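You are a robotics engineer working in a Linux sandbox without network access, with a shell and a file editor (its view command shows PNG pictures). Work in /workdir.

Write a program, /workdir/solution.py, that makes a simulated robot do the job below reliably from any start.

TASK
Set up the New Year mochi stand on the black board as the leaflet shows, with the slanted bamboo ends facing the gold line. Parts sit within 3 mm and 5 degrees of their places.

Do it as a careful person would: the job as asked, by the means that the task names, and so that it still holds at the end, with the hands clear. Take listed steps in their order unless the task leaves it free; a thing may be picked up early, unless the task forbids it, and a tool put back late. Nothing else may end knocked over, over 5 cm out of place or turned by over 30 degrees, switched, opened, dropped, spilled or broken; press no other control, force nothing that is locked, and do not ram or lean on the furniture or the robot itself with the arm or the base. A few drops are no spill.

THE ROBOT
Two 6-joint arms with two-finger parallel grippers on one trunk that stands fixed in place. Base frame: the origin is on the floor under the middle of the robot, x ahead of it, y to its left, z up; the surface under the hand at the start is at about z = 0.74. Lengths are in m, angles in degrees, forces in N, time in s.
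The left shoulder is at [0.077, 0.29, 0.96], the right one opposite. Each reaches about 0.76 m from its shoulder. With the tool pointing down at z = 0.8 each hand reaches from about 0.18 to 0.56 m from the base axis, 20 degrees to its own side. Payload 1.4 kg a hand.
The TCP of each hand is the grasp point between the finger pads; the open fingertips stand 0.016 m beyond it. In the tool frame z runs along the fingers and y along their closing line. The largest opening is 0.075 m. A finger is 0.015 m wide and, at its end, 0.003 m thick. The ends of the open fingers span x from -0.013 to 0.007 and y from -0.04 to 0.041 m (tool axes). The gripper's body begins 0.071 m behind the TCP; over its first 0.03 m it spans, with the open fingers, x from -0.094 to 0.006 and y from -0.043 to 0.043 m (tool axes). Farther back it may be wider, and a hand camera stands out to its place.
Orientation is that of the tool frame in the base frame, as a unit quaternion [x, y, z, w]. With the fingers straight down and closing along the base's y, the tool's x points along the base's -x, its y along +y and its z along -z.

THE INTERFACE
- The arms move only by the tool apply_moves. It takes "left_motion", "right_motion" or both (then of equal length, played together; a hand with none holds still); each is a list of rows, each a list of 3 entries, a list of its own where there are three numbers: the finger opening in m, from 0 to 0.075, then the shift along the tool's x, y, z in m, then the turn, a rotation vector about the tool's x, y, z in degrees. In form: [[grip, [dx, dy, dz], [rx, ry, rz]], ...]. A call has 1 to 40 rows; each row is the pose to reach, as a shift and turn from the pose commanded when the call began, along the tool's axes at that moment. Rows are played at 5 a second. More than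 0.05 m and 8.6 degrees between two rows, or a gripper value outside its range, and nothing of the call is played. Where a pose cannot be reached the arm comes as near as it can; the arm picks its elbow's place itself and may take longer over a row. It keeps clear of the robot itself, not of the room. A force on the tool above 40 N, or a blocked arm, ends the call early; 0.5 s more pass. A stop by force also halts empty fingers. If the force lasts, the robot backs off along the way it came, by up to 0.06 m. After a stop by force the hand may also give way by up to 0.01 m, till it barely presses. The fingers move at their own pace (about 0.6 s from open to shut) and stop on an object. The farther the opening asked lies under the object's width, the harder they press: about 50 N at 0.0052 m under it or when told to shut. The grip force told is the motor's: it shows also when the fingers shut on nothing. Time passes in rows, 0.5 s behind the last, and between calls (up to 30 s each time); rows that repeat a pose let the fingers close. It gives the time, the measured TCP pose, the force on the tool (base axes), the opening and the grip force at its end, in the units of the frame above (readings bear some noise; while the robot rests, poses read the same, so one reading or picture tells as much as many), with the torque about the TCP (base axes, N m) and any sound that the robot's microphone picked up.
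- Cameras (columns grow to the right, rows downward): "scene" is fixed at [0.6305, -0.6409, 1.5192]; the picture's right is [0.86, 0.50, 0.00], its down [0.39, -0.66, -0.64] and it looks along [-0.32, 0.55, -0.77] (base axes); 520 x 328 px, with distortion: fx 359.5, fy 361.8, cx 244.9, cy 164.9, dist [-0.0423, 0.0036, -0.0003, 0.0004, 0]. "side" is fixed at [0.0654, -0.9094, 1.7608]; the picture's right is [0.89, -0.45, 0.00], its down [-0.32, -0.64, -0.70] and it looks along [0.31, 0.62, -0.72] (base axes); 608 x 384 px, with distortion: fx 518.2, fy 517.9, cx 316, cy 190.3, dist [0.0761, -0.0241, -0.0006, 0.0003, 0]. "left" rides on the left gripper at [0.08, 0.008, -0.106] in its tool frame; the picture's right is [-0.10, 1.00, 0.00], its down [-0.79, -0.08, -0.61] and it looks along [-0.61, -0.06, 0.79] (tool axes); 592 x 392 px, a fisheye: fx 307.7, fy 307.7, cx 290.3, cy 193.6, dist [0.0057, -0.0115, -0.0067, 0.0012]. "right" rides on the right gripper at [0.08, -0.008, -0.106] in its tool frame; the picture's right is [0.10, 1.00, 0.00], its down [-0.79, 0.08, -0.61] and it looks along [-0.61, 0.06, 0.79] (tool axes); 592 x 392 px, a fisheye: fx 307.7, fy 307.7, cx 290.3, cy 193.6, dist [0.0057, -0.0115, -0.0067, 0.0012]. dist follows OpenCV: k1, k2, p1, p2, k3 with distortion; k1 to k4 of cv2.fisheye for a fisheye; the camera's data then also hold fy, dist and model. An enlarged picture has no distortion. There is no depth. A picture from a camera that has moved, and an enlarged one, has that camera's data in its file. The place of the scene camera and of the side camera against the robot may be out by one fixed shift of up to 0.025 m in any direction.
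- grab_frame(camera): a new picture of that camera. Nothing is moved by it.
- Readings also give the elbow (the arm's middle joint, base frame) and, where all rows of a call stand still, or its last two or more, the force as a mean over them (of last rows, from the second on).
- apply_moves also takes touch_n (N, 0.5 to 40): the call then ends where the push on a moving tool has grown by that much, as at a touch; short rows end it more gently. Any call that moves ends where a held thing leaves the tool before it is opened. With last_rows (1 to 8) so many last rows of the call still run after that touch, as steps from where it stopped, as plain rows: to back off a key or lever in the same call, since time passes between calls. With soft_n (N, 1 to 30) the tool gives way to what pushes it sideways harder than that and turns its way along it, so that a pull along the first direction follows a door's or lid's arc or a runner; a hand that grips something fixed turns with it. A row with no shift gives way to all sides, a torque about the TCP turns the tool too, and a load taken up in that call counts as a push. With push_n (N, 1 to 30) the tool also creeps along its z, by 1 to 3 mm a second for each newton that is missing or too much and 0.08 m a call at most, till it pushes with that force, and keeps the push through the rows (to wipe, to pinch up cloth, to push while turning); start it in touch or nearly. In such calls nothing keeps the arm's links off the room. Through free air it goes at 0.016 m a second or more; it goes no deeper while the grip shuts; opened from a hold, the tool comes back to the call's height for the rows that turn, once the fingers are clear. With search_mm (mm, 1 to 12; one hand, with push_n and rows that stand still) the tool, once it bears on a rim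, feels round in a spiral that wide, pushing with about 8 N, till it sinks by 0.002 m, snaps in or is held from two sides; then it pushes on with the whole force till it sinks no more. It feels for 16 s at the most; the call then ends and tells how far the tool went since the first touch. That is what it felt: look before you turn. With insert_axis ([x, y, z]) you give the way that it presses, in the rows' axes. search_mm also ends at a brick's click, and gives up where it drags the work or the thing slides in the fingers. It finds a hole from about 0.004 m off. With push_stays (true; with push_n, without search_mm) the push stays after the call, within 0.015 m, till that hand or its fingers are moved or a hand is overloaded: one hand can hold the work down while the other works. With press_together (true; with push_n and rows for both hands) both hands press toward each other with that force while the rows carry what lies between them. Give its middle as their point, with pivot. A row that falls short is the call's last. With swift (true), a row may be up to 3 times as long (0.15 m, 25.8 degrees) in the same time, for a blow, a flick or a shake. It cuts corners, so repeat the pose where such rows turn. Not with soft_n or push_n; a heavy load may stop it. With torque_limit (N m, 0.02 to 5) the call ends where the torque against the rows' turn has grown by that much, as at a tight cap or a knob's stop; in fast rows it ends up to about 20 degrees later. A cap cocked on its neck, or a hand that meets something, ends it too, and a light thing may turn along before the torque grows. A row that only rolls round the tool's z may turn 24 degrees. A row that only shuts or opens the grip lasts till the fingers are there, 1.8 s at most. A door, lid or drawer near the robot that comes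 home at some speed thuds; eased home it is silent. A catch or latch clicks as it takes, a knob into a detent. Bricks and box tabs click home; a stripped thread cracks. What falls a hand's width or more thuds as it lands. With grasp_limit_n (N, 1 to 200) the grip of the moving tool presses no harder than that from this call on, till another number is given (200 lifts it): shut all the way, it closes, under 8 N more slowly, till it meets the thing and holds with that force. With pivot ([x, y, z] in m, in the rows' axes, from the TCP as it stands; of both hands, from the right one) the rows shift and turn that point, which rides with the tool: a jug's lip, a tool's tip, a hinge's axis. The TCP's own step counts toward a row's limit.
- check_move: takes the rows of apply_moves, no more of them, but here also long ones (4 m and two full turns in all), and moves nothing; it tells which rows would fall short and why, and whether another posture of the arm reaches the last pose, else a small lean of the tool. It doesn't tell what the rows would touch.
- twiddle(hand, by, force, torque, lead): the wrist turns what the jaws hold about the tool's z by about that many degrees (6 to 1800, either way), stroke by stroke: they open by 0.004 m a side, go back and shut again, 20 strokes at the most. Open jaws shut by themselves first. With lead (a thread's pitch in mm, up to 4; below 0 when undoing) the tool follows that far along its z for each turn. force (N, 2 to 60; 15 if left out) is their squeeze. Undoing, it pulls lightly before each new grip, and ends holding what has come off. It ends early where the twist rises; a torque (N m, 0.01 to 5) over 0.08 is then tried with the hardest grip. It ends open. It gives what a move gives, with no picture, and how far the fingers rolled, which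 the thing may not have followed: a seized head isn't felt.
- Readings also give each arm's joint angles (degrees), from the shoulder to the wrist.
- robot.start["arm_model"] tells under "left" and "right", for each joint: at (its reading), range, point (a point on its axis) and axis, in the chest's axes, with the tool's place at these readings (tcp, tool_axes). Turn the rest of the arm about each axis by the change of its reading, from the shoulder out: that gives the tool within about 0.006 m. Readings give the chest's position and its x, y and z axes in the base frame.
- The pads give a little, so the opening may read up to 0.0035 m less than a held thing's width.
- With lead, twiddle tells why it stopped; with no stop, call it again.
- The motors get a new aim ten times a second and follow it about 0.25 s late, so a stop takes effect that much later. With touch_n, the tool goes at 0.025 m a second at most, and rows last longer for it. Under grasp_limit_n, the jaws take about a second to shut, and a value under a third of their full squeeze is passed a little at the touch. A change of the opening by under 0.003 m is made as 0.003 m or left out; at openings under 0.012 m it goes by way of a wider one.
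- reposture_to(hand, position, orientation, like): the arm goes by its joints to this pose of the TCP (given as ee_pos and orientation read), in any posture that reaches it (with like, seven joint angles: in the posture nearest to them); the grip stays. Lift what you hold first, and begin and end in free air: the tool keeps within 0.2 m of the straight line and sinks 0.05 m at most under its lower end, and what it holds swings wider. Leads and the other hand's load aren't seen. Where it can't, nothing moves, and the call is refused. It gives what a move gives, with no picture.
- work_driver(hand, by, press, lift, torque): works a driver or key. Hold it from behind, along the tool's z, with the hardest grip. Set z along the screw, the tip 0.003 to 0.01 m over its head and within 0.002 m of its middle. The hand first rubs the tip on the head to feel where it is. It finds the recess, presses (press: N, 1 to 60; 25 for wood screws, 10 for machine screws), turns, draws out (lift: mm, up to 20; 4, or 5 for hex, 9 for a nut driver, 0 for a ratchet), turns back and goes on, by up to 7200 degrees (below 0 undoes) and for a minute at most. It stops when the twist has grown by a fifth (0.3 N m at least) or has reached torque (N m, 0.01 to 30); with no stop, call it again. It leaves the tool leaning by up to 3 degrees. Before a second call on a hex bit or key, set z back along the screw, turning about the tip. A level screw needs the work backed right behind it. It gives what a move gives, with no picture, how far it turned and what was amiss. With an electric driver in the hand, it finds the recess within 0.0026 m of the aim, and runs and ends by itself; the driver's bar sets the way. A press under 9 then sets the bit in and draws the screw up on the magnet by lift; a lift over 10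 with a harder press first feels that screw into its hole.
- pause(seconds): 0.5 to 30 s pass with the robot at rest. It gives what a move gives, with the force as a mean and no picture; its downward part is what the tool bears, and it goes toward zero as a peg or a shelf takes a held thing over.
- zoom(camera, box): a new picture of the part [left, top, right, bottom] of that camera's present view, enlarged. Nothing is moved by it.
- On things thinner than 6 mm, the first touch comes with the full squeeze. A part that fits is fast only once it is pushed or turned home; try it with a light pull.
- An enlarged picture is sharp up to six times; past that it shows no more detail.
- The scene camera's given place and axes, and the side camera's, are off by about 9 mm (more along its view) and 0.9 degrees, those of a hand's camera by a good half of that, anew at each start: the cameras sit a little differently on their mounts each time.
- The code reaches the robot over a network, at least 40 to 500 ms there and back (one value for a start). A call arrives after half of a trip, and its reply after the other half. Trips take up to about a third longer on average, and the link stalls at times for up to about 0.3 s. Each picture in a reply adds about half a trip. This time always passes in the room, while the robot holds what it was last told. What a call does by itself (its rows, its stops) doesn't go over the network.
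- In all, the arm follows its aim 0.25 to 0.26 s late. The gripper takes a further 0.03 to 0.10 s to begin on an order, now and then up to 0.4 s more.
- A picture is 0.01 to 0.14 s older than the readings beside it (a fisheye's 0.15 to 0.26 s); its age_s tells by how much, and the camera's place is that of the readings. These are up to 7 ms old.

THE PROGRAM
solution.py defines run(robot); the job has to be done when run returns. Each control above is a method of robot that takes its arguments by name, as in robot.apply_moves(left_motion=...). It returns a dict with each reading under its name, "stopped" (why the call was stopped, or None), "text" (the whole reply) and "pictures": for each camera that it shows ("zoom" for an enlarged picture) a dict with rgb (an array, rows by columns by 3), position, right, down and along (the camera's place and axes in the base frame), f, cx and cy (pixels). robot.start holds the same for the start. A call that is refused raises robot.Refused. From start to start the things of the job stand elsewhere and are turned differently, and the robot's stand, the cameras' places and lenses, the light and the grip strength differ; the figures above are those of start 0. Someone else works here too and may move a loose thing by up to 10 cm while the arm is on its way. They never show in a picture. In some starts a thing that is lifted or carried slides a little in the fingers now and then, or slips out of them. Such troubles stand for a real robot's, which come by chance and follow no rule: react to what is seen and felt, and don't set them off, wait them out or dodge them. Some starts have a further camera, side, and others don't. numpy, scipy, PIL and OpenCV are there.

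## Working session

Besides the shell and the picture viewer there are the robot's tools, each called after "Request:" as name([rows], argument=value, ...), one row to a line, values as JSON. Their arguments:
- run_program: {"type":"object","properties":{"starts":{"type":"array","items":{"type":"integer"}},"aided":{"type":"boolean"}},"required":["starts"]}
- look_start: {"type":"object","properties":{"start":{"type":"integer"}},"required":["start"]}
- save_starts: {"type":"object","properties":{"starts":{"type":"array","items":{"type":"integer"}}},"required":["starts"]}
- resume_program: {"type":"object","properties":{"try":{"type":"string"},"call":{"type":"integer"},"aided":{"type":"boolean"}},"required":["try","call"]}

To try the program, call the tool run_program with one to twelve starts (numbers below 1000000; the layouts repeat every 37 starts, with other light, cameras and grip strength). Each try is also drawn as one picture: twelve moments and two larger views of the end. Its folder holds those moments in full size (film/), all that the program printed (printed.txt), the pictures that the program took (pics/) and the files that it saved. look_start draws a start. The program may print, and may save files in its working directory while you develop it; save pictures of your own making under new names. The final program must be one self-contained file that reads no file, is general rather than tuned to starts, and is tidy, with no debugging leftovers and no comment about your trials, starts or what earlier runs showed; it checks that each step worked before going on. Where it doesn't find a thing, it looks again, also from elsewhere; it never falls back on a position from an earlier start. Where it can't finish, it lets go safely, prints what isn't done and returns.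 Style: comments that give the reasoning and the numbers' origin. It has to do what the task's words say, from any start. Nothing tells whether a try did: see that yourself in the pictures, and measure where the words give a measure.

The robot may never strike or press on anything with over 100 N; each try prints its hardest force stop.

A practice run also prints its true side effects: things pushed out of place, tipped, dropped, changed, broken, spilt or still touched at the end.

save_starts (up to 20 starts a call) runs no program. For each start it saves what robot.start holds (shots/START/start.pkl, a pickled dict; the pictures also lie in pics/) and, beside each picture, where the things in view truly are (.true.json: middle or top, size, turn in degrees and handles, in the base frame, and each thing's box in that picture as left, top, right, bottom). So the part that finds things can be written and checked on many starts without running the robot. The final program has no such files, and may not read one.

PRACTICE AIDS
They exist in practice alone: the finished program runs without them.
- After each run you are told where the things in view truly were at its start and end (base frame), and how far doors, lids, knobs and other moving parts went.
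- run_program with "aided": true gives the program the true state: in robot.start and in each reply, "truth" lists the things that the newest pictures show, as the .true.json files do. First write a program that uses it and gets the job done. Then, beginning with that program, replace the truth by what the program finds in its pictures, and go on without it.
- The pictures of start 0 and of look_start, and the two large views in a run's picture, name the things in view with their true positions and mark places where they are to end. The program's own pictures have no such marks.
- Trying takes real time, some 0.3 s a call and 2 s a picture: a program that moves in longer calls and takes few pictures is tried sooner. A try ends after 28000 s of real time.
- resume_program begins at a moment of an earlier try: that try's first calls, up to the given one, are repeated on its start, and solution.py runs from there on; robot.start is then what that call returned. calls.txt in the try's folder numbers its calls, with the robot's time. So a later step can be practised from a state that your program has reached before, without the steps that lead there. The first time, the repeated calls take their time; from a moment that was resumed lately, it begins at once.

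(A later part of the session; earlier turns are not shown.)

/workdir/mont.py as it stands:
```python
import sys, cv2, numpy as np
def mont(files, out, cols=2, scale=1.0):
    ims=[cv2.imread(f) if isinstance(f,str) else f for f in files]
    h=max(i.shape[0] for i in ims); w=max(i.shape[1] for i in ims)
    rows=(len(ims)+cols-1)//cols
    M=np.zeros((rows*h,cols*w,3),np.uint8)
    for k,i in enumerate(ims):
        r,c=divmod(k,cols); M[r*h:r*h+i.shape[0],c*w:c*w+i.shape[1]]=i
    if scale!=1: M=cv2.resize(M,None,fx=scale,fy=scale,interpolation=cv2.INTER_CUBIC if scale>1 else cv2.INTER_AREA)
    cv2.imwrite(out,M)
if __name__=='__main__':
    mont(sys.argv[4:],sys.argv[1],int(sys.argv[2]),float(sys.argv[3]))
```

View /workdir/tmp/a.png

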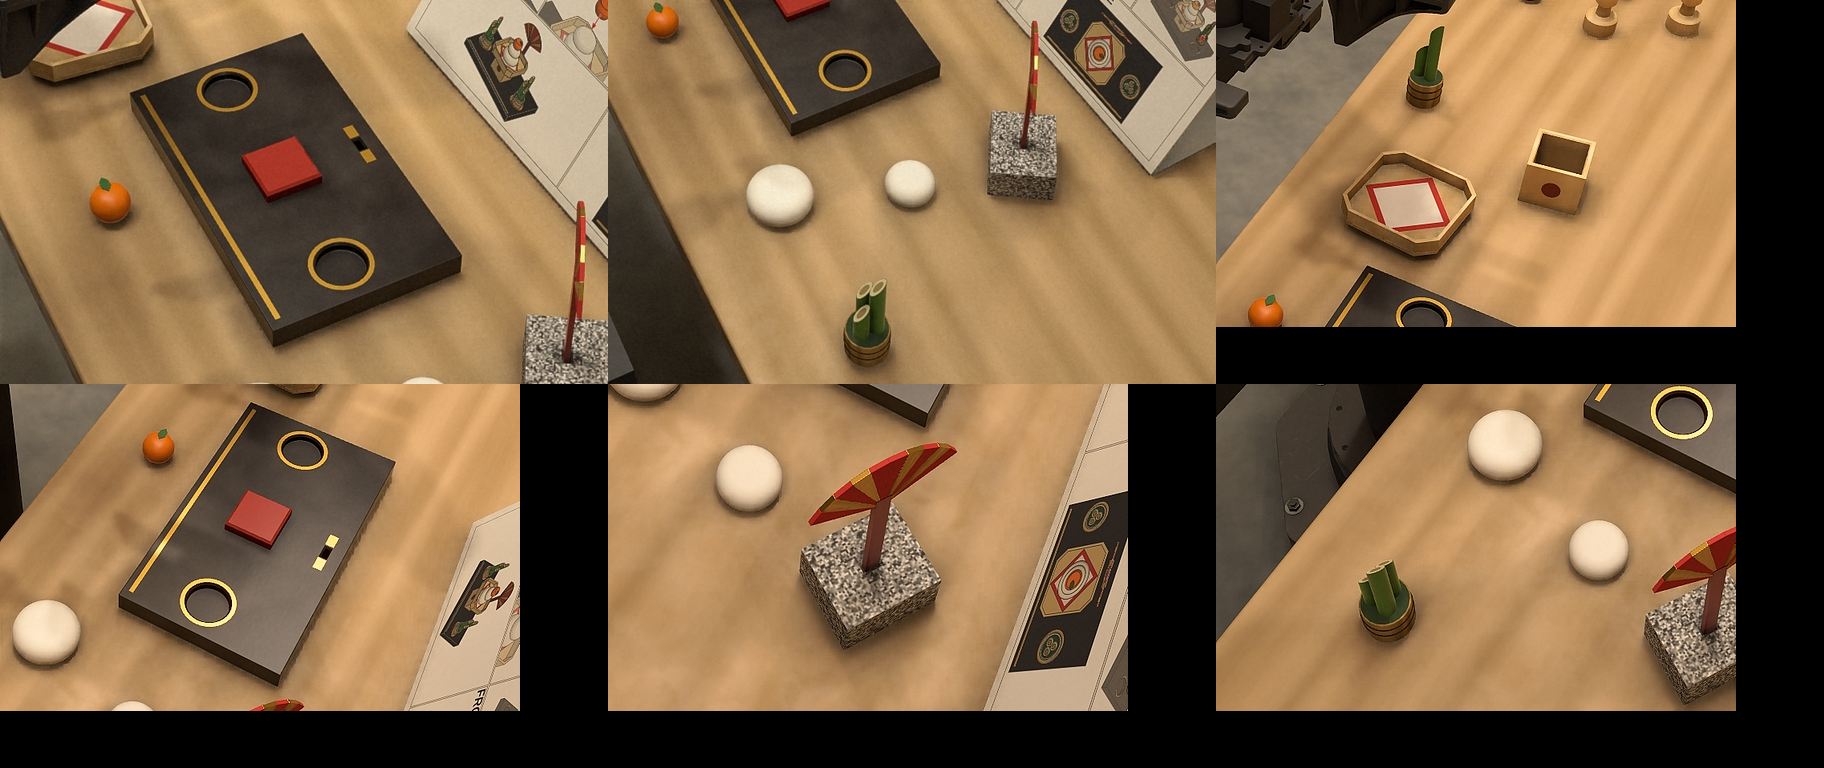

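View /workdir/runs/001_start0/film.png

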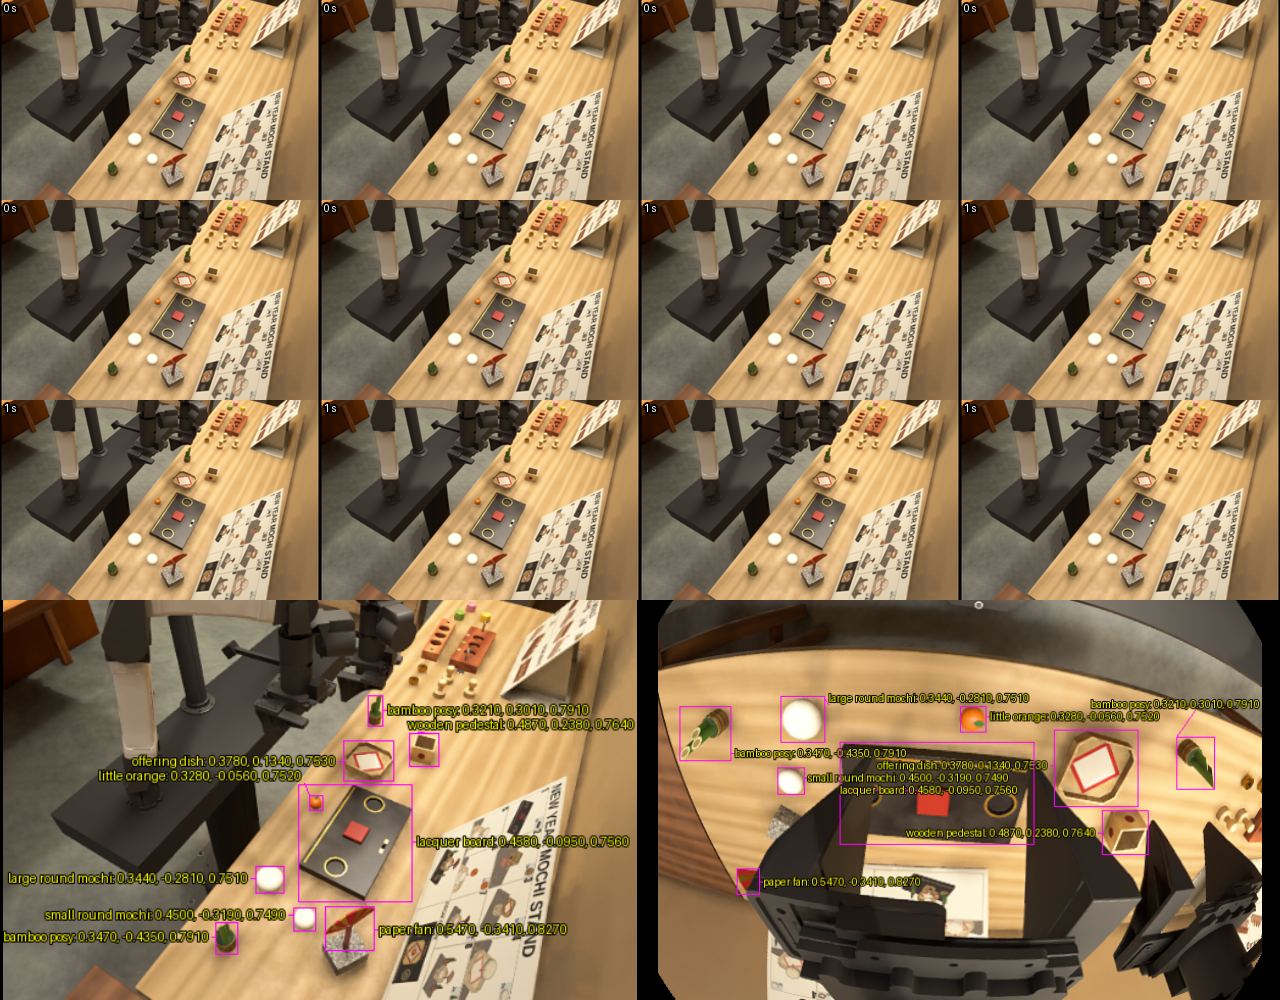

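```bash
cd /workdir; ls shots/1/pics; python3 mont.py tmp/a.png 4 1 $(for i in $(seq 0 19); do echo shots/$i/pics/000_scene.png; done); python3 - <<'EOF'
import json,glob,pickle
for s in range(20):
    d=pickle.load(open(f'shots/{s}/start.pkl','rb'))
    th={}
    for f in glob.glob(f'shots/{s}/pics/*.true.json'):
        for t in json.load(open(f))['things']:
            th[(t['name'],tuple(t['centre']))]=t
    print('---',s,list(d['pictures']),d['left_ee_pos'],d['right_ee_pos'],d['chest position'], d['pictures']['scene']['position'], d['pictures']['scene']['rgb'].shape, round(d['pictures']['scene']['f']))
    for k in sorted(th):
        t=th[k]; print('  ',t['name'],t['centre'],t['size'],t['yaw'],t['tilt'],t['foot_top_z'])
EOF
```

```text
000_left.json
000_left.png
000_left.true.json
000_right.json
000_right.png
000_right.true.json
000_scene.json
000_scene.png
000_scene.true.json
000_side.json
000_side.png
000_side.true.json
--- 0 ['scene', 'right', 'left', 'side'] [0.3133, 0.1277, 0.9628] [0.2566, -0.0912, 1.002] [0.0001, -0.0, 0.96] [ 0.6305 -0.6409  1.5192] (328, 520, 3) 360
   bamboo posy [0.321, 0.301, 0.791] [0.036, 0.036, 0.101] -132.0 0 [0.74, 0.841]
   bamboo posy [0.347, -0.435, 0.791] [0.036, 0.036, 0.101] -126.0 0 [0.74, 0.841]
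   lacquer board [0.458, -0.095, 0.756] [0.26, 0.152, 0.032] -90.0 0 [0.74, 0.772]
   large round mochi [0.344, -0.281, 0.751] [0.058, 0.055, 0.023] -64.0 0 [0.74, 0.763]
   little orange [0.328, -0.056, 0.752] [0.031, 0.029, 0.024] 90.0 0 [0.74, 0.765]
   offering dish [0.378, 0.134, 0.753] [0.104, 0.104, 0.026] -95.0 0 [0.74, 0.766]
   paper fan [0.547, -0.341, 0.827] [0.094, 0.004, 0.16] -122.0 1 [0.747, 0.907]
   small round mochi [0.45, -0.319, 0.749] [0.044, 0.042, 0.019] 103.0 0 [0.74, 0.759]
   wooden pedestal [0.487, 0.238, 0.764] [0.056, 0.056, 0.048] 9.0 0 [0.74, 0.788]
--- 1 ['scene', 'right', 'left', 'side'] [0.2992, 0.1441, 0.9607] [0.2806, -0.4343, 0.9564] [0.0, -0.0001, 0.96] [ 0.668  -0.6055  1.5231] (328, 520, 3) 325
   bamboo posy [0.377, -0.094, 0.791] [0.036, 0.036, 0.101] -167.0 0 [0.74, 0.841]
   bamboo posy [0.408, 0.388, 0.791] [0.036, 0.036, 0.101] 28.0 0 [0.74, 0.841]
   blue teacup [0.34, -0.7, 0.773] [0.058, 0.057, 0.066] 90.0 0 [0.74, 0.806]
   lacquer board [0.508, 0.055, 0.756] [0.26, 0.152, 0.032] -90.0 0 [0.74, 0.772]
   large round mochi [0.506, -0.322, 0.751] [0.058, 0.055, 0.023] -127.0 0 [0.74, 0.763]
   little orange [0.35, 0.127, 0.752] [0.031, 0.029, 0.024] 64.0 0 [0.74, 0.765]
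   offering dish [0.535, 0.331, 0.753] [0.104, 0.104, 0.026] 95.0 0 [0.74, 0.766]
   paper fan [0.583, -0.207, 0.827] [0.094, 0.004, 0.16] -90.0 1 [0.747, 0.907]
   small round mochi [0.472, -0.138, 0.749] [0.044, 0.042, 0.019] -167.0 0 [0.74, 0.759]
   stone holder [0.584, -0.207, 0.757] [0.066, 0.056, 0.034] -90.0 0 [0.74, 0.774]
   teacup lid [0.37, -0.59, 0.755] [0.062, 0.062, 0.031] 90.0 0 [0.74, 0.771]
   wooden pedestal [0.379, 0.03, 0.764] [0.056, 0.056, 0.048] 28.0 0 [0.74, 0.788]
   wooden saucer [0.47, -0.68, 0.748] [0.11, 0.11, 0.016] 90.0 0 [0.74, 0.756]
--- 2 ['scene', 'right', 'left', 'side'] [0.3273, 0.225, 0.9597] [0.2901, -0.4126, 0.9573] [0.0001, -0.0, 0.9599] [ 0.7467 -0.8081  1.7884] (328, 520, 3) 433
   bamboo posy [0.467, -0.446, 0.791] [0.036, 0.036, 0.101] 104.0 0 [0.74, 0.841]
   bamboo posy [0.5, 0.365, 0.791] [0.036, 0.036, 0.101] 110.0 0 [0.74, 0.841]
   blue teacup [0.34, -0.8, 0.773] [0.058, 0.057, 0.066] 90.0 0 [0.74, 0.806]
   lacquer board [0.508, -0.045, 0.756] [0.26, 0.152, 0.032] -90.0 0 [0.74, 0.772]
   large round mochi [0.354, -0.107, 0.751] [0.058, 0.055, 0.023] -61.0 0 [0.74, 0.763]
   little orange [0.363, 0.053, 0.752] [0.031, 0.029, 0.024] -117.0 0 [0.74, 0.765]
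   offering dish [0.543, 0.242, 0.753] [0.104, 0.104, 0.026] 86.0 0 [0.74, 0.766]
   paper fan [0.526, -0.325, 0.827] [0.094, 0.004, 0.16] -96.0 1 [0.747, 0.907]
   small round mochi [0.388, -0.354, 0.749] [0.044, 0.042, 0.019] 46.0 0 [0.74, 0.759]
   stone holder [0.528, -0.325, 0.757] [0.066, 0.056, 0.034] -96.0 0 [0.74, 0.774]
   teacup lid [0.37, -0.69, 0.755] [0.062, 0.062, 0.031] 90.0 0 [0.74, 0.771]
   thumb nut [0.402, 0.585, 0.749] [0.03, 0.03, 0.018] 90.0 0 [0.74, 0.758]
   wooden pedestal [0.414, 0.216, 0.764] [0.056, 0.056, 0.048] 93.0 0 [0.74, 0.788]
   wooden pusher [0.492, 0.565, 0.768] [0.036, 0.036, 0.055] 90.0 0 [0.74, 0.795]
--- 3 ['scene', 'right', 'left', 'side'] [0.3066, 0.2489, 0.9593] [0.268, -0.0303, 0.9609] [-0.0001, -0.0002, 0.96] [0.6968 0.6257 1.5804] (328, 520, 3) 373
   bamboo posy [0.316, -0.107, 0.791] [0.036, 0.036, 0.101] 9.0 0 [0.74, 0.841]
   bamboo posy [0.389, 0.219, 0.791] [0.036, 0.036, 0.101] -6.0 0 [0.74, 0.841]
   lacquer board [0.458, 0.005, 0.756] [0.26, 0.152, 0.032] -90.0 0 [0.74, 0.772]
   large round mochi [0.35, -0.227, 0.751] [0.058, 0.055, 0.023] 178.0 0 [0.74, 0.763]
   little orange [0.314, 0.037, 0.752] [0.031, 0.029, 0.024] -41.0 0 [0.74, 0.765]
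   offering dish [0.565, 0.303, 0.753] [0.104, 0.104, 0.026] -111.0 0 [0.74, 0.766]
   paper fan [0.493, -0.302, 0.827] [0.094, 0.004, 0.16] -117.0 1 [0.747, 0.907]
   small round mochi [0.606, -0.316, 0.749] [0.044, 0.042, 0.019] 107.0 0 [0.74, 0.759]
   stone holder [0.494, -0.303, 0.757] [0.066, 0.056, 0.034] -117.0 0 [0.74, 0.774]
   thumb nut [0.352, 0.635, 0.749] [0.03, 0.03, 0.018] 90.0 0 [0.74, 0.758]
   wooden pedestal [0.399, 0.427, 0.764] [0.056, 0.056, 0.048] 128.0 0 [0.74, 0.788]
   wooden pusher [0.442, 0.615, 0.768] [0.036, 0.036, 0.055] 90.0 0 [0.74, 0.795]
--- 4 ['scene', 'right', 'left', 'side'] [0.2712, 0.0316, 0.9621] [0.3668, -0.2925, 0.9607] [-0.0001, 0.0, 0.96] [ 0.6803 -0.5061  1.5876] (328, 520, 3) 353
   bamboo posy [0.36, -0.456, 0.791] [0.036, 0.036, 0.101] -20.0 0 [0.74, 0.841]
   bamboo posy [0.436, 0.199, 0.791] [0.036, 0.036, 0.101] 154.0 0 [0.74, 0.841]
   lacquer board [0.458, -0.095, 0.756] [0.26, 0.152, 0.032] -90.0 0 [0.74, 0.772]
   large round mochi [0.378, -0.321, 0.751] [0.058, 0.055, 0.023] -11.0 0 [0.74, 0.763]
   little orange [0.487, -0.447, 0.752] [0.031, 0.029, 0.024] -113.0 0 [0.74, 0.765]
   mochi stand leaflet [0.717, -0.127, 0.873] [0.42, 0.193, 0.265] -95.0 0 [0.74, 1.005]
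   offering dish [0.563, 0.184, 0.753] [0.104, 0.104, 0.026] 42.0 0 [0.74, 0.766]
   paper fan [0.486, -0.358, 0.827] [0.094, 0.004, 0.16] -55.0 1 [0.747, 0.907]
   small round mochi [0.317, -0.033, 0.749] [0.044, 0.042, 0.019] -17.0 0 [0.74, 0.759]
   stone holder [0.487, -0.357, 0.757] [0.066, 0.056, 0.034] -55.0 0 [0.74, 0.774]
   wooden pedestal [0.339, 0.121, 0.764] [0.056, 0.056, 0.048] 131.0 0 [0.74, 0.788]
--- 5 ['scene', 'right', 'left', 'side'] [0.2925, 0.4079, 0.9587] [0.3274, -0.2215, 0.9601] [-0.0, 0.0001, 0.9598] [-0.1059 -0.9696  1.597 ] (328, 520, 3) 439
   bamboo posy [0.482, 0.144, 0.791] [0.036, 0.036, 0.101] -139.0 0 [0.74, 0.841]
   bamboo posy [0.598, -0.304, 0.791] [0.036, 0.036, 0.101] 64.0 0 [0.74, 0.841]
   lacquer board [0.558, -0.095, 0.756] [0.26, 0.152, 0.032] -90.0 0 [0.74, 0.772]
   large round mochi [0.454, -0.361, 0.751] [0.058, 0.055, 0.023] 30.0 0 [0.74, 0.763]
   little orange [0.459, -0.281, 0.752] [0.031, 0.029, 0.024] 52.0 0 [0.74, 0.765]
   offering dish [0.597, 0.229, 0.753] [0.104, 0.104, 0.026] 51.0 0 [0.74, 0.766]
   paper fan [0.696, -0.369, 0.827] [0.094, 0.004, 0.16] -104.0 1 [0.747, 0.907]
   small round mochi [0.562, -0.477, 0.749] [0.044, 0.042, 0.019] -130.0 0 [0.74, 0.759]
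   stone holder [0.698, -0.369, 0.757] [0.066, 0.056, 0.034] -104.0 0 [0.74, 0.774]
   thumb nut [0.452, 0.535, 0.749] [0.03, 0.03, 0.018] 90.0 0 [0.74, 0.758]
   thumb nut [0.452, 0.615, 0.749] [0.03, 0.03, 0.018] 90.0 0 [0.74, 0.758]
   wooden pedestal [0.417, 0.002, 0.764] [0.056, 0.056, 0.048] 52.0 0 [0.74, 0.788]
   wooden pusher [0.542, 0.515, 0.768] [0.036, 0.036, 0.055] 90.0 0 [0.74, 0.795]
   wooden pusher [0.542, 0.6, 0.768] [0.036, 0.036, 0.055] 90.0 0 [0.74, 0.795]
   wooden pusher [0.622, 0.565, 0.768] [0.036, 0.036, 0.055] 90.0 0 [0.74, 0.795]
--- 6 ['scene', 'right', 'left', 'side'] [0.3463, 0.1896, 0.9599] [0.3131, -0.111, 0.9871] [-0.0, -0.0, 0.96] [ 0.6971 -0.4681  1.4858] (328, 520, 3) 365
   bamboo posy [0.347, 0.165, 0.791] [0.036, 0.036, 0.101] 78.0 0 [0.74, 0.841]
   bamboo posy [0.385, -0.036, 0.791] [0.036, 0.036, 0.101] -135.0 0 [0.74, 0.841]
   lacquer board [0.508, 0.055, 0.756] [0.26, 0.152, 0.032] -90.0 0 [0.74, 0.772]
   large round mochi [0.44, -0.165, 0.751] [0.058, 0.055, 0.023] 65.0 0 [0.74, 0.763]
   little orange [0.513, -0.262, 0.752] [0.031, 0.029, 0.024] -115.0 0 [0.74, 0.765]
   offering dish [0.501, 0.283, 0.753] [0.104, 0.104, 0.026] -164.0 0 [0.74, 0.766]
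   paper fan [0.583, -0.213, 0.827] [0.094, 0.004, 0.16] -91.0 1 [0.747, 0.907]
   small round mochi [0.388, -0.258, 0.749] [0.044, 0.042, 0.019] -166.0 0 [0.74, 0.759]
   stone holder [0.584, -0.213, 0.757] [0.066, 0.056, 0.034] -91.0 0 [0.74, 0.774]
   wooden pedestal [0.661, 0.287, 0.764] [0.056, 0.056, 0.048] 32.0 0 [0.74, 0.788]
--- 7 ['scene', 'right', 'left', 'side'] [0.3157, 0.103, 0.9606] [0.3428, -0.1954, 0.9603] [-0.0001, 0.0001, 0.9602] [0.6471 0.6588 1.3903] (328, 520, 3) 353
   bamboo posy [0.316, 0.003, 0.791] [0.036, 0.036, 0.101] 118.0 0 [0.74, 0.841]
   bamboo posy [0.342, -0.071, 0.791] [0.036, 0.036, 0.101] -13.0 0 [0.74, 0.841]
   lacquer board [0.458, -0.045, 0.756] [0.26, 0.152, 0.032] -90.0 0 [0.74, 0.772]
   large round mochi [0.412, -0.438, 0.751] [0.058, 0.055, 0.023] 53.0 0 [0.74, 0.763]
   little orange [0.338, -0.167, 0.752] [0.031, 0.029, 0.024] 81.0 0 [0.74, 0.765]
   mochi stand leaflet [0.673, 0.043, 0.873] [0.42, 0.193, 0.265] -82.0 0 [0.74, 1.005]
   offering dish [0.338, 0.34, 0.753] [0.104, 0.104, 0.026] -81.0 0 [0.74, 0.766]
   paper fan [0.547, -0.241, 0.827] [0.094, 0.004, 0.16] -110.0 1 [0.747, 0.907]
   small round mochi [0.325, -0.284, 0.749] [0.044, 0.042, 0.019] -18.0 0 [0.74, 0.759]
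   stone holder [0.548, -0.241, 0.757] [0.066, 0.056, 0.034] -110.0 0 [0.74, 0.774]
   wooden pedestal [0.448, 0.345, 0.764] [0.056, 0.056, 0.048] -73.0 0 [0.74, 0.788]
--- 8 ['scene', 'right', 'left', 'side'] [0.2684, 0.0427, 0.995] [0.3559, -0.2534, 0.9598] [0.0, 0.0001, 0.9599] [-0.0268  1.2794  1.7649] (328, 520, 3) 439
   bamboo posy [0.334, -0.288, 0.791] [0.036, 0.036, 0.101] 126.0 0 [0.74, 0.841]
   bamboo posy [0.567, 0.289, 0.791] [0.036, 0.036, 0.101] 54.0 0 [0.74, 0.841]
   lacquer board [0.458, -0.095, 0.756] [0.26, 0.152, 0.032] -90.0 0 [0.74, 0.772]
   large round mochi [0.575, -0.459, 0.751] [0.058, 0.055, 0.023] 112.0 0 [0.74, 0.763]
   little orange [0.419, -0.272, 0.752] [0.031, 0.029, 0.024] -72.0 0 [0.74, 0.765]
   mochi stand leaflet [0.722, -0.059, 0.873] [0.42, 0.193, 0.265] -92.0 0 [0.74, 1.005]
   offering dish [0.408, 0.253, 0.753] [0.104, 0.104, 0.026] -31.0 0 [0.74, 0.766]
   paper fan [0.491, -0.342, 0.827] [0.094, 0.004, 0.16] -108.0 1 [0.747, 0.907]
   small round mochi [0.353, -0.506, 0.749] [0.044, 0.042, 0.019] -24.0 0 [0.74, 0.759]
   stone holder [0.493, -0.342, 0.757] [0.066, 0.056, 0.034] -108.0 0 [0.74, 0.774]
   wooden pedestal [0.319, 0.114, 0.764] [0.056, 0.056, 0.048] -100.0 0 [0.74, 0.788]
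--- 9 ['scene', 'right', 'left', 'side'] [0.2974, 0.1573, 0.9941] [0.2668, -0.4593, 0.9582] [0.0, -0.0001, 0.96] [ 0.6684 -0.7056  1.4207] (328, 520, 3) 366
   bamboo posy [0.306, -0.426, 0.791] [0.036, 0.036, 0.101] 50.0 0 [0.74, 0.841]
   bamboo posy [0.319, 0.129, 0.791] [0.036, 0.036, 0.101] -75.0 0 [0.74, 0.841]
   blue teacup [0.29, -0.8, 0.773] [0.058, 0.057, 0.066] 90.0 0 [0.74, 0.806]
   lacquer board [0.458, -0.045, 0.756] [0.26, 0.152, 0.032] -90.0 0 [0.74, 0.772]
   large round mochi [0.324, 0.047, 0.751] [0.058, 0.055, 0.023] 98.0 0 [0.74, 0.763]
   little orange [0.447, -0.408, 0.752] [0.031, 0.029, 0.024] -58.0 0 [0.74, 0.765]
   offering dish [0.512, 0.289, 0.753] [0.104, 0.104, 0.026] 136.0 0 [0.74, 0.766]
   paper fan [0.529, -0.24, 0.827] [0.094, 0.004, 0.16] -101.0 1 [0.747, 0.907]
   small round mochi [0.41, -0.329, 0.749] [0.044, 0.042, 0.019] 54.0 0 [0.74, 0.759]
   stone holder [0.531, -0.24, 0.757] [0.066, 0.056, 0.034] -101.0 0 [0.74, 0.774]
   teacup lid [0.32, -0.69, 0.755] [0.062, 0.062, 0.031] 90.0 0 [0.74, 0.771]
   wooden pedestal [0.343, 0.33, 0.764] [0.056, 0.056, 0.048] 171.0 0 [0.74, 0.788]
   wooden saucer [0.42, -0.78, 0.748] [0.11, 0.11, 0.016] 90.0 0 [0.74, 0.756]
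--- 10 ['scene', 'right', 'left', 'side'] [0.2548, 0.103, 1.0131] [0.2942, -0.1584, 1.0197] [0.0001, 0.0002, 0.96] [ 0.0236 -0.6825  1.3381] (328, 520, 3) 409
   bamboo posy [0.32, -0.208, 0.791] [0.036, 0.036, 0.101] -25.0 0 [0.74, 0.841]
   bamboo posy [0.361, 0.274, 0.791] [0.036, 0.036, 0.101] 72.0 0 [0.74, 0.841]
   lacquer board [0.458, -0.045, 0.756] [0.26, 0.152, 0.032] -90.0 0 [0.74, 0.772]
   large round mochi [0.397, -0.375, 0.751] [0.058, 0.055, 0.023] -114.0 0 [0.74, 0.763]
   little orange [0.509, -0.292, 0.752] [0.031, 0.029, 0.024] -86.0 0 [0.74, 0.765]
   offering dish [0.505, 0.368, 0.753] [0.104, 0.104, 0.026] -80.0 0 [0.74, 0.766]
   paper fan [0.588, -0.319, 0.827] [0.094, 0.004, 0.16] -114.0 1 [0.747, 0.907]
   small round mochi [0.294, -0.103, 0.749] [0.044, 0.042, 0.019] 179.0 0 [0.74, 0.759]
   stone holder [0.589, -0.32, 0.757] [0.066, 0.056, 0.034] -114.0 0 [0.74, 0.774]
   wooden pedestal [0.385, 0.189, 0.764] [0.056, 0.056, 0.048] -107.0 0 [0.74, 0.788]
--- 11 ['scene', 'right', 'left', 'side'] [0.3219, 0.0884, 0.9619] [0.3079, -0.5396, 0.9617] [-0.0001, -0.0001, 0.96] [0.6678 0.5188 1.6086] (328, 520, 3) 359
   bamboo posy [0.369, 0.022, 0.791] [0.036, 0.036, 0.101] -75.0 0 [0.74, 0.841]
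   bamboo posy [0.546, -0.368, 0.791] [0.036, 0.036, 0.101] 27.0 0 [0.74, 0.841]
   blue teacup [0.34, -0.75, 0.773] [0.058, 0.057, 0.066] 90.0 0 [0.74, 0.806]
   lacquer board [0.508, 0.005, 0.756] [0.26, 0.152, 0.032] -90.0 0 [0.74, 0.772]
   large round mochi [0.449, -0.217, 0.751] [0.058, 0.055, 0.023] -18.0 0 [0.74, 0.763]
   little orange [0.475, -0.37, 0.752] [0.031, 0.029, 0.024] -43.0 0 [0.74, 0.765]
   mochi stand leaflet [0.709, 0.115, 0.873] [0.42, 0.193, 0.265] -87.0 0 [0.74, 1.005]
   offering dish [0.452, 0.243, 0.753] [0.104, 0.104, 0.026] -99.0 0 [0.74, 0.766]
   paper fan [0.638, -0.27, 0.827] [0.094, 0.004, 0.16] -95.0 1 [0.747, 0.907]
   small round mochi [0.533, -0.242, 0.749] [0.044, 0.042, 0.019] 176.0 0 [0.74, 0.759]
   teacup lid [0.37, -0.64, 0.755] [0.062, 0.062, 0.031] 90.0 0 [0.74, 0.771]
   wooden pedestal [0.371, 0.409, 0.764] [0.056, 0.056, 0.048] -151.0 0 [0.74, 0.788]
   wooden saucer [0.47, -0.73, 0.748] [0.11, 0.11, 0.016] 90.0 0 [0.74, 0.756]
--- 12 ['scene', 'right', 'left', 'side'] [0.3359, 0.2092, 0.9596] [0.2835, -0.4355, 0.9999] [-0.0001, -0.0001, 0.96] [ 0.6771 -0.6861  1.4054] (328, 520, 3) 432
   bamboo posy [0.434, 0.392, 0.791] [0.036, 0.036, 0.101] -144.0 0 [0.74, 0.841]
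   bamboo posy [0.458, -0.29, 0.791] [0.036, 0.036, 0.101] -165.0 0 [0.74, 0.841]
   blue teacup [0.34, -0.7, 0.773] [0.058, 0.057, 0.066] 90.0 0 [0.74, 0.806]
   lacquer board [0.508, 0.055, 0.756] [0.26, 0.152, 0.032] -90.0 0 [0.74, 0.772]
   large round mochi [0.463, -0.175, 0.751] [0.058, 0.055, 0.023] -19.0 0 [0.74, 0.763]
   little orange [0.325, -0.056, 0.752] [0.031, 0.029, 0.024] 128.0 0 [0.74, 0.765]
   offering dish [0.553, 0.356, 0.753] [0.104, 0.104, 0.026] -167.0 0 [0.74, 0.766]
   paper fan [0.584, -0.201, 0.827] [0.094, 0.004, 0.16] -83.0 1 [0.747, 0.907]
   small round mochi [0.312, -0.163, 0.749] [0.044, 0.042, 0.019] 180.0 0 [0.74, 0.759]
   teacup lid [0.37, -0.59, 0.755] [0.062, 0.062, 0.031] 90.0 0 [0.74, 0.771]
   wooden pedestal [0.359, 0.047, 0.764] [0.056, 0.056, 0.048] 40.0 0 [0.74, 0.788]
   wooden saucer [0.47, -0.68, 0.748] [0.11, 0.11, 0.016] 90.0 0 [0.74, 0.756]
--- 13 ['scene', 'right', 'left', 'side'] [0.3102, 0.1188, 0.9604] [0.266, -0.4582, 0.957] [-0.0, 0.0001, 0.96] [ 0.6365 -0.6491  1.5021] (328, 520, 3) 370
   bamboo posy [0.3, 0.15, 0.791] [0.036, 0.036, 0.101] 113.0 0 [0.74, 0.841]
   bamboo posy [0.52, -0.295, 0.791] [0.036, 0.036, 0.101] 55.0 0 [0.74, 0.841]
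   blue teacup [0.29, -0.8, 0.773] [0.058, 0.057, 0.066] 90.0 0 [0.74, 0.806]
   lacquer board [0.458, -0.045, 0.756] [0.26, 0.152, 0.032] -90.0 0 [0.74, 0.772]
   large round mochi [0.301, -0.304, 0.751] [0.058, 0.055, 0.023] 75.0 0 [0.74, 0.763]
   little orange [0.333, -0.037, 0.752] [0.031, 0.029, 0.024] 16.0 0 [0.74, 0.765]
   mochi stand leaflet [0.663, 0.006, 0.873] [0.42, 0.193, 0.265] -92.0 0 [0.74, 1.005]
   offering dish [0.45, 0.198, 0.753] [0.104, 0.104, 0.026] 125.0 0 [0.74, 0.766]
   paper fan [0.603, -0.324, 0.827] [0.094, 0.004, 0.16] -57.0 1 [0.747, 0.907]
   small round mochi [0.32, -0.409, 0.749] [0.044, 0.042, 0.019] -70.0 0 [0.74, 0.759]
   stone holder [0.604, -0.323, 0.757] [0.066, 0.056, 0.034] -57.0 0 [0.74, 0.774]
   teacup lid [0.32, -0.69, 0.755] [0.062, 0.062, 0.031] 90.0 0 [0.74, 0.771]
   wooden pedestal [0.316, 0.277, 0.764] [0.056, 0.056, 0.048] 127.0 0 [0.74, 0.788]
   wooden saucer [0.42, -0.78, 0.748] [0.11, 0.11, 0.016] 90.0 0 [0.74, 0.756]
--- 14 ['scene', 'right', 'left', 'side'] [0.273, 0.0006, 0.9634] [0.2983, -0.3299, 0.9962] [-0.0001, -0.0001, 0.9602] [ 0.6926 -0.6963  1.4516] (328, 520, 3) 340
   bamboo posy [0.32, 0.04, 0.791] [0.036, 0.036, 0.101] 99.0 0 [0.74, 0.841]
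   bamboo posy [0.462, -0.276, 0.791] [0.036, 0.036, 0.101] 84.0 0 [0.74, 0.841]
   lacquer board [0.458, -0.045, 0.756] [0.26, 0.152, 0.032] -90.0 0 [0.74, 0.772]
   large round mochi [0.541, -0.426, 0.751] [0.058, 0.055, 0.023] 168.0 0 [0.74, 0.763]
   little orange [0.345, -0.472, 0.752] [0.031, 0.029, 0.024] -72.0 0 [0.74, 0.765]
   mochi stand leaflet [0.687, -0.038, 0.873] [0.42, 0.193, 0.265] -100.0 0 [0.74, 1.005]
   offering dish [0.381, 0.203, 0.753] [0.104, 0.104, 0.026] 87.0 0 [0.74, 0.766]
   paper fan [0.551, -0.333, 0.827] [0.094, 0.004, 0.16] -119.0 1 [0.747, 0.907]
   small round mochi [0.349, -0.289, 0.749] [0.044, 0.042, 0.019] 140.0 0 [0.74, 0.759]
   stone holder [0.553, -0.334, 0.757] [0.066, 0.056, 0.034] -119.0 0 [0.74, 0.774]
   teacup lid [0.32, -0.69, 0.755] [0.062, 0.062, 0.031] 90.0 0 [0.74, 0.771]
   wooden pedestal [0.32, -0.099, 0.764] [0.056, 0.056, 0.048] -131.0 0 [0.74, 0.788]
--- 15 ['scene', 'right', 'left', 'side'] [0.3025, 0.1352, 0.9607] [0.2824, -0.178, 1.0125] [-0.0, -0.0001, 0.96] [ 0.2185 -0.7402  1.3957] (328, 520, 3) 427
   bamboo posy [0.502, 0.085, 0.791] [0.036, 0.036, 0.101] -70.0 0 [0.74, 0.841]
   bamboo posy [0.528, -0.43, 0.791] [0.036, 0.036, 0.101] 63.0 0 [0.74, 0.841]
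   lacquer board [0.558, -0.095, 0.756] [0.26, 0.152, 0.032] -90.0 0 [0.74, 0.772]
   large round mochi [0.396, -0.083, 0.751] [0.058, 0.055, 0.023] 135.0 0 [0.74, 0.763]
   little orange [0.399, -0.164, 0.752] [0.031, 0.029, 0.024] -119.0 0 [0.74, 0.765]
   offering dish [0.603, 0.241, 0.753] [0.104, 0.104, 0.026] 93.0 0 [0.74, 0.766]
   paper fan [0.613, -0.335, 0.827] [0.094, 0.004, 0.16] -122.0 1 [0.747, 0.907]
   small round mochi [0.417, -0.235, 0.749] [0.044, 0.042, 0.019] 96.0 0 [0.74, 0.759]
   stone holder [0.614, -0.336, 0.757] [0.066, 0.056, 0.034] -122.0 0 [0.74, 0.774]
   wooden pedestal [0.426, 0.079, 0.764] [0.056, 0.056, 0.048] -175.0 0 [0.74, 0.788]
--- 16 ['scene', 'right', 'left', 'side'] [0.3022, 0.1419, 0.9602] [0.2707, -0.4447, 1.0076] [-0.0002, 0.0001, 0.9599] [0.4257 0.723  1.3417] (328, 520, 3) 357
   bamboo posy [0.385, 0.179, 0.791] [0.036, 0.036, 0.101] 142.0 0 [0.74, 0.841]
   bamboo posy [0.531, -0.297, 0.791] [0.036, 0.036, 0.101] -178.0 0 [0.74, 0.841]
   blue teacup [0.29, -0.8, 0.773] [0.058, 0.057, 0.066] 90.0 0 [0.74, 0.806]
   lacquer board [0.458, -0.045, 0.756] [0.26, 0.152, 0.032] -90.0 0 [0.74, 0.772]
   large round mochi [0.659, -0.239, 0.751] [0.058, 0.055, 0.023] -22.0 0 [0.74, 0.763]
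   little orange [0.334, -0.06, 0.752] [0.031, 0.029, 0.024] 74.0 0 [0.74, 0.765]
   mochi stand leaflet [0.704, 0.033, 0.873] [0.42, 0.193, 0.265] -88.0 0 [0.74, 1.005]
   offering dish [0.512, 0.191, 0.753] [0.104, 0.104, 0.026] 0.0 0 [0.74, 0.766]
   paper fan [0.448, -0.237, 0.827] [0.094, 0.004, 0.16] -99.0 1 [0.747, 0.907]
   small round mochi [0.417, -0.443, 0.749] [0.044, 0.042, 0.019] -168.0 0 [0.74, 0.759]
   stone holder [0.45, -0.237, 0.757] [0.066, 0.056, 0.034] -99.0 0 [0.74, 0.774]
   teacup lid [0.32, -0.69, 0.755] [0.062, 0.062, 0.031] 90.0 0 [0.74, 0.771]
   wooden pedestal [0.544, 0.346, 0.764] [0.056, 0.056, 0.048] 9.0 0 [0.74, 0.788]
--- 17 ['scene', 'right', 'left', 'side'] [0.3213, 0.0884, 0.9613] [0.3058, -0.131, 0.9896] [-0.0001, 0.0, 0.9601] [0.5952 0.6302 1.5808] (328, 520, 3) 341
   bamboo posy [0.355, 0.136, 0.791] [0.036, 0.036, 0.101] -177.0 0 [0.74, 0.841]
   bamboo posy [0.369, -0.121, 0.791] [0.036, 0.036, 0.101] -41.0 0 [0.74, 0.841]
   lacquer board [0.508, 0.005, 0.756] [0.26, 0.152, 0.032] -90.0 0 [0.74, 0.772]
   large round mochi [0.409, -0.315, 0.751] [0.058, 0.055, 0.023] 87.0 0 [0.74, 0.763]
   little orange [0.687, -0.365, 0.752] [0.031, 0.029, 0.024] -127.0 0 [0.74, 0.765]
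   offering dish [0.488, 0.237, 0.753] [0.104, 0.104, 0.026] 123.0 0 [0.74, 0.766]
   paper fan [0.528, -0.244, 0.827] [0.094, 0.004, 0.16] -84.0 1 [0.747, 0.907]
   small round mochi [0.375, -0.198, 0.749] [0.044, 0.042, 0.019] 47.0 0 [0.74, 0.759]
   stone holder [0.53, -0.243, 0.757] [0.066, 0.056, 0.034] -84.0 0 [0.74, 0.774]
   wooden pedestal [0.546, 0.356, 0.764] [0.056, 0.056, 0.048] -175.0 0 [0.74, 0.788]
--- 18 ['scene', 'right', 'left', 'side'] [0.3289, 0.2183, 0.9601] [0.2667, -0.0425, 0.9604] [-0.0001, 0.0, 0.9598] [ 0.5777 -0.5829  1.4935] (328, 520, 3) 330
   bamboo posy [0.399, 0.39, 0.791] [0.036, 0.036, 0.101] -81.0 0 [0.74, 0.841]
   bamboo posy [0.686, -0.258, 0.791] [0.036, 0.036, 0.101] -18.0 0 [0.74, 0.841]
   lacquer board [0.508, 0.005, 0.756] [0.26, 0.152, 0.032] -90.0 0 [0.74, 0.772]
   large round mochi [0.389, -0.184, 0.751] [0.058, 0.055, 0.023] -148.0 0 [0.74, 0.763]
   little orange [0.353, 0.073, 0.752] [0.031, 0.029, 0.024] 137.0 0 [0.74, 0.765]
   offering dish [0.525, 0.334, 0.753] [0.104, 0.104, 0.026] 172.0 0 [0.74, 0.766]
   paper fan [0.502, -0.196, 0.827] [0.094, 0.004, 0.16] -116.0 1 [0.747, 0.907]
   small round mochi [0.371, -0.03, 0.749] [0.044, 0.042, 0.019] -134.0 0 [0.74, 0.759]
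   stone holder [0.503, -0.197, 0.757] [0.066, 0.056, 0.034] -116.0 0 [0.74, 0.774]
   wooden pedestal [0.371, 0.17, 0.764] [0.056, 0.056, 0.048] -46.0 0 [0.74, 0.788]
--- 19 ['scene', 'right', 'left', 'side'] [0.3083, 0.3515, 1.0102] [0.2689, 0.0067, 0.9612] [0.0001, -0.0001, 0.9601] [0.7348 0.4982 1.558 ] (328, 520, 3) 356
   bamboo posy [0.362, 0.338, 0.791] [0.036, 0.036, 0.101] -89.0 0 [0.74, 0.841]
   bamboo posy [0.406, -0.073, 0.791] [0.036, 0.036, 0.101] 74.0 0 [0.74, 0.841]
   lacquer board [0.458, 0.105, 0.756] [0.26, 0.152, 0.032] -90.0 0 [0.74, 0.772]
   large round mochi [0.322, 0.14, 0.751] [0.058, 0.055, 0.023] -56.0 0 [0.74, 0.763]
   little orange [0.32, 0.043, 0.752] [0.031, 0.029, 0.024] 102.0 0 [0.74, 0.765]
   mochi stand leaflet [0.686, 0.025, 0.873] [0.42, 0.193, 0.265] -91.0 0 [0.74, 1.005]
   offering dish [0.606, 0.38, 0.753] [0.104, 0.104, 0.026] 158.0 0 [0.74, 0.766]
   paper fan [0.51, -0.204, 0.827] [0.094, 0.004, 0.16] -89.0 1 [0.747, 0.907]
   small round mochi [0.338, -0.137, 0.749] [0.044, 0.042, 0.019] -169.0 0 [0.74, 0.759]
   stone holder [0.512, -0.204, 0.757] [0.066, 0.056, 0.034] -89.0 0 [0.74, 0.774]
   wooden pedestal [0.327, 0.243, 0.764] [0.056, 0.056, 0.048] 4.0 0 [0.74, 0.788]
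```

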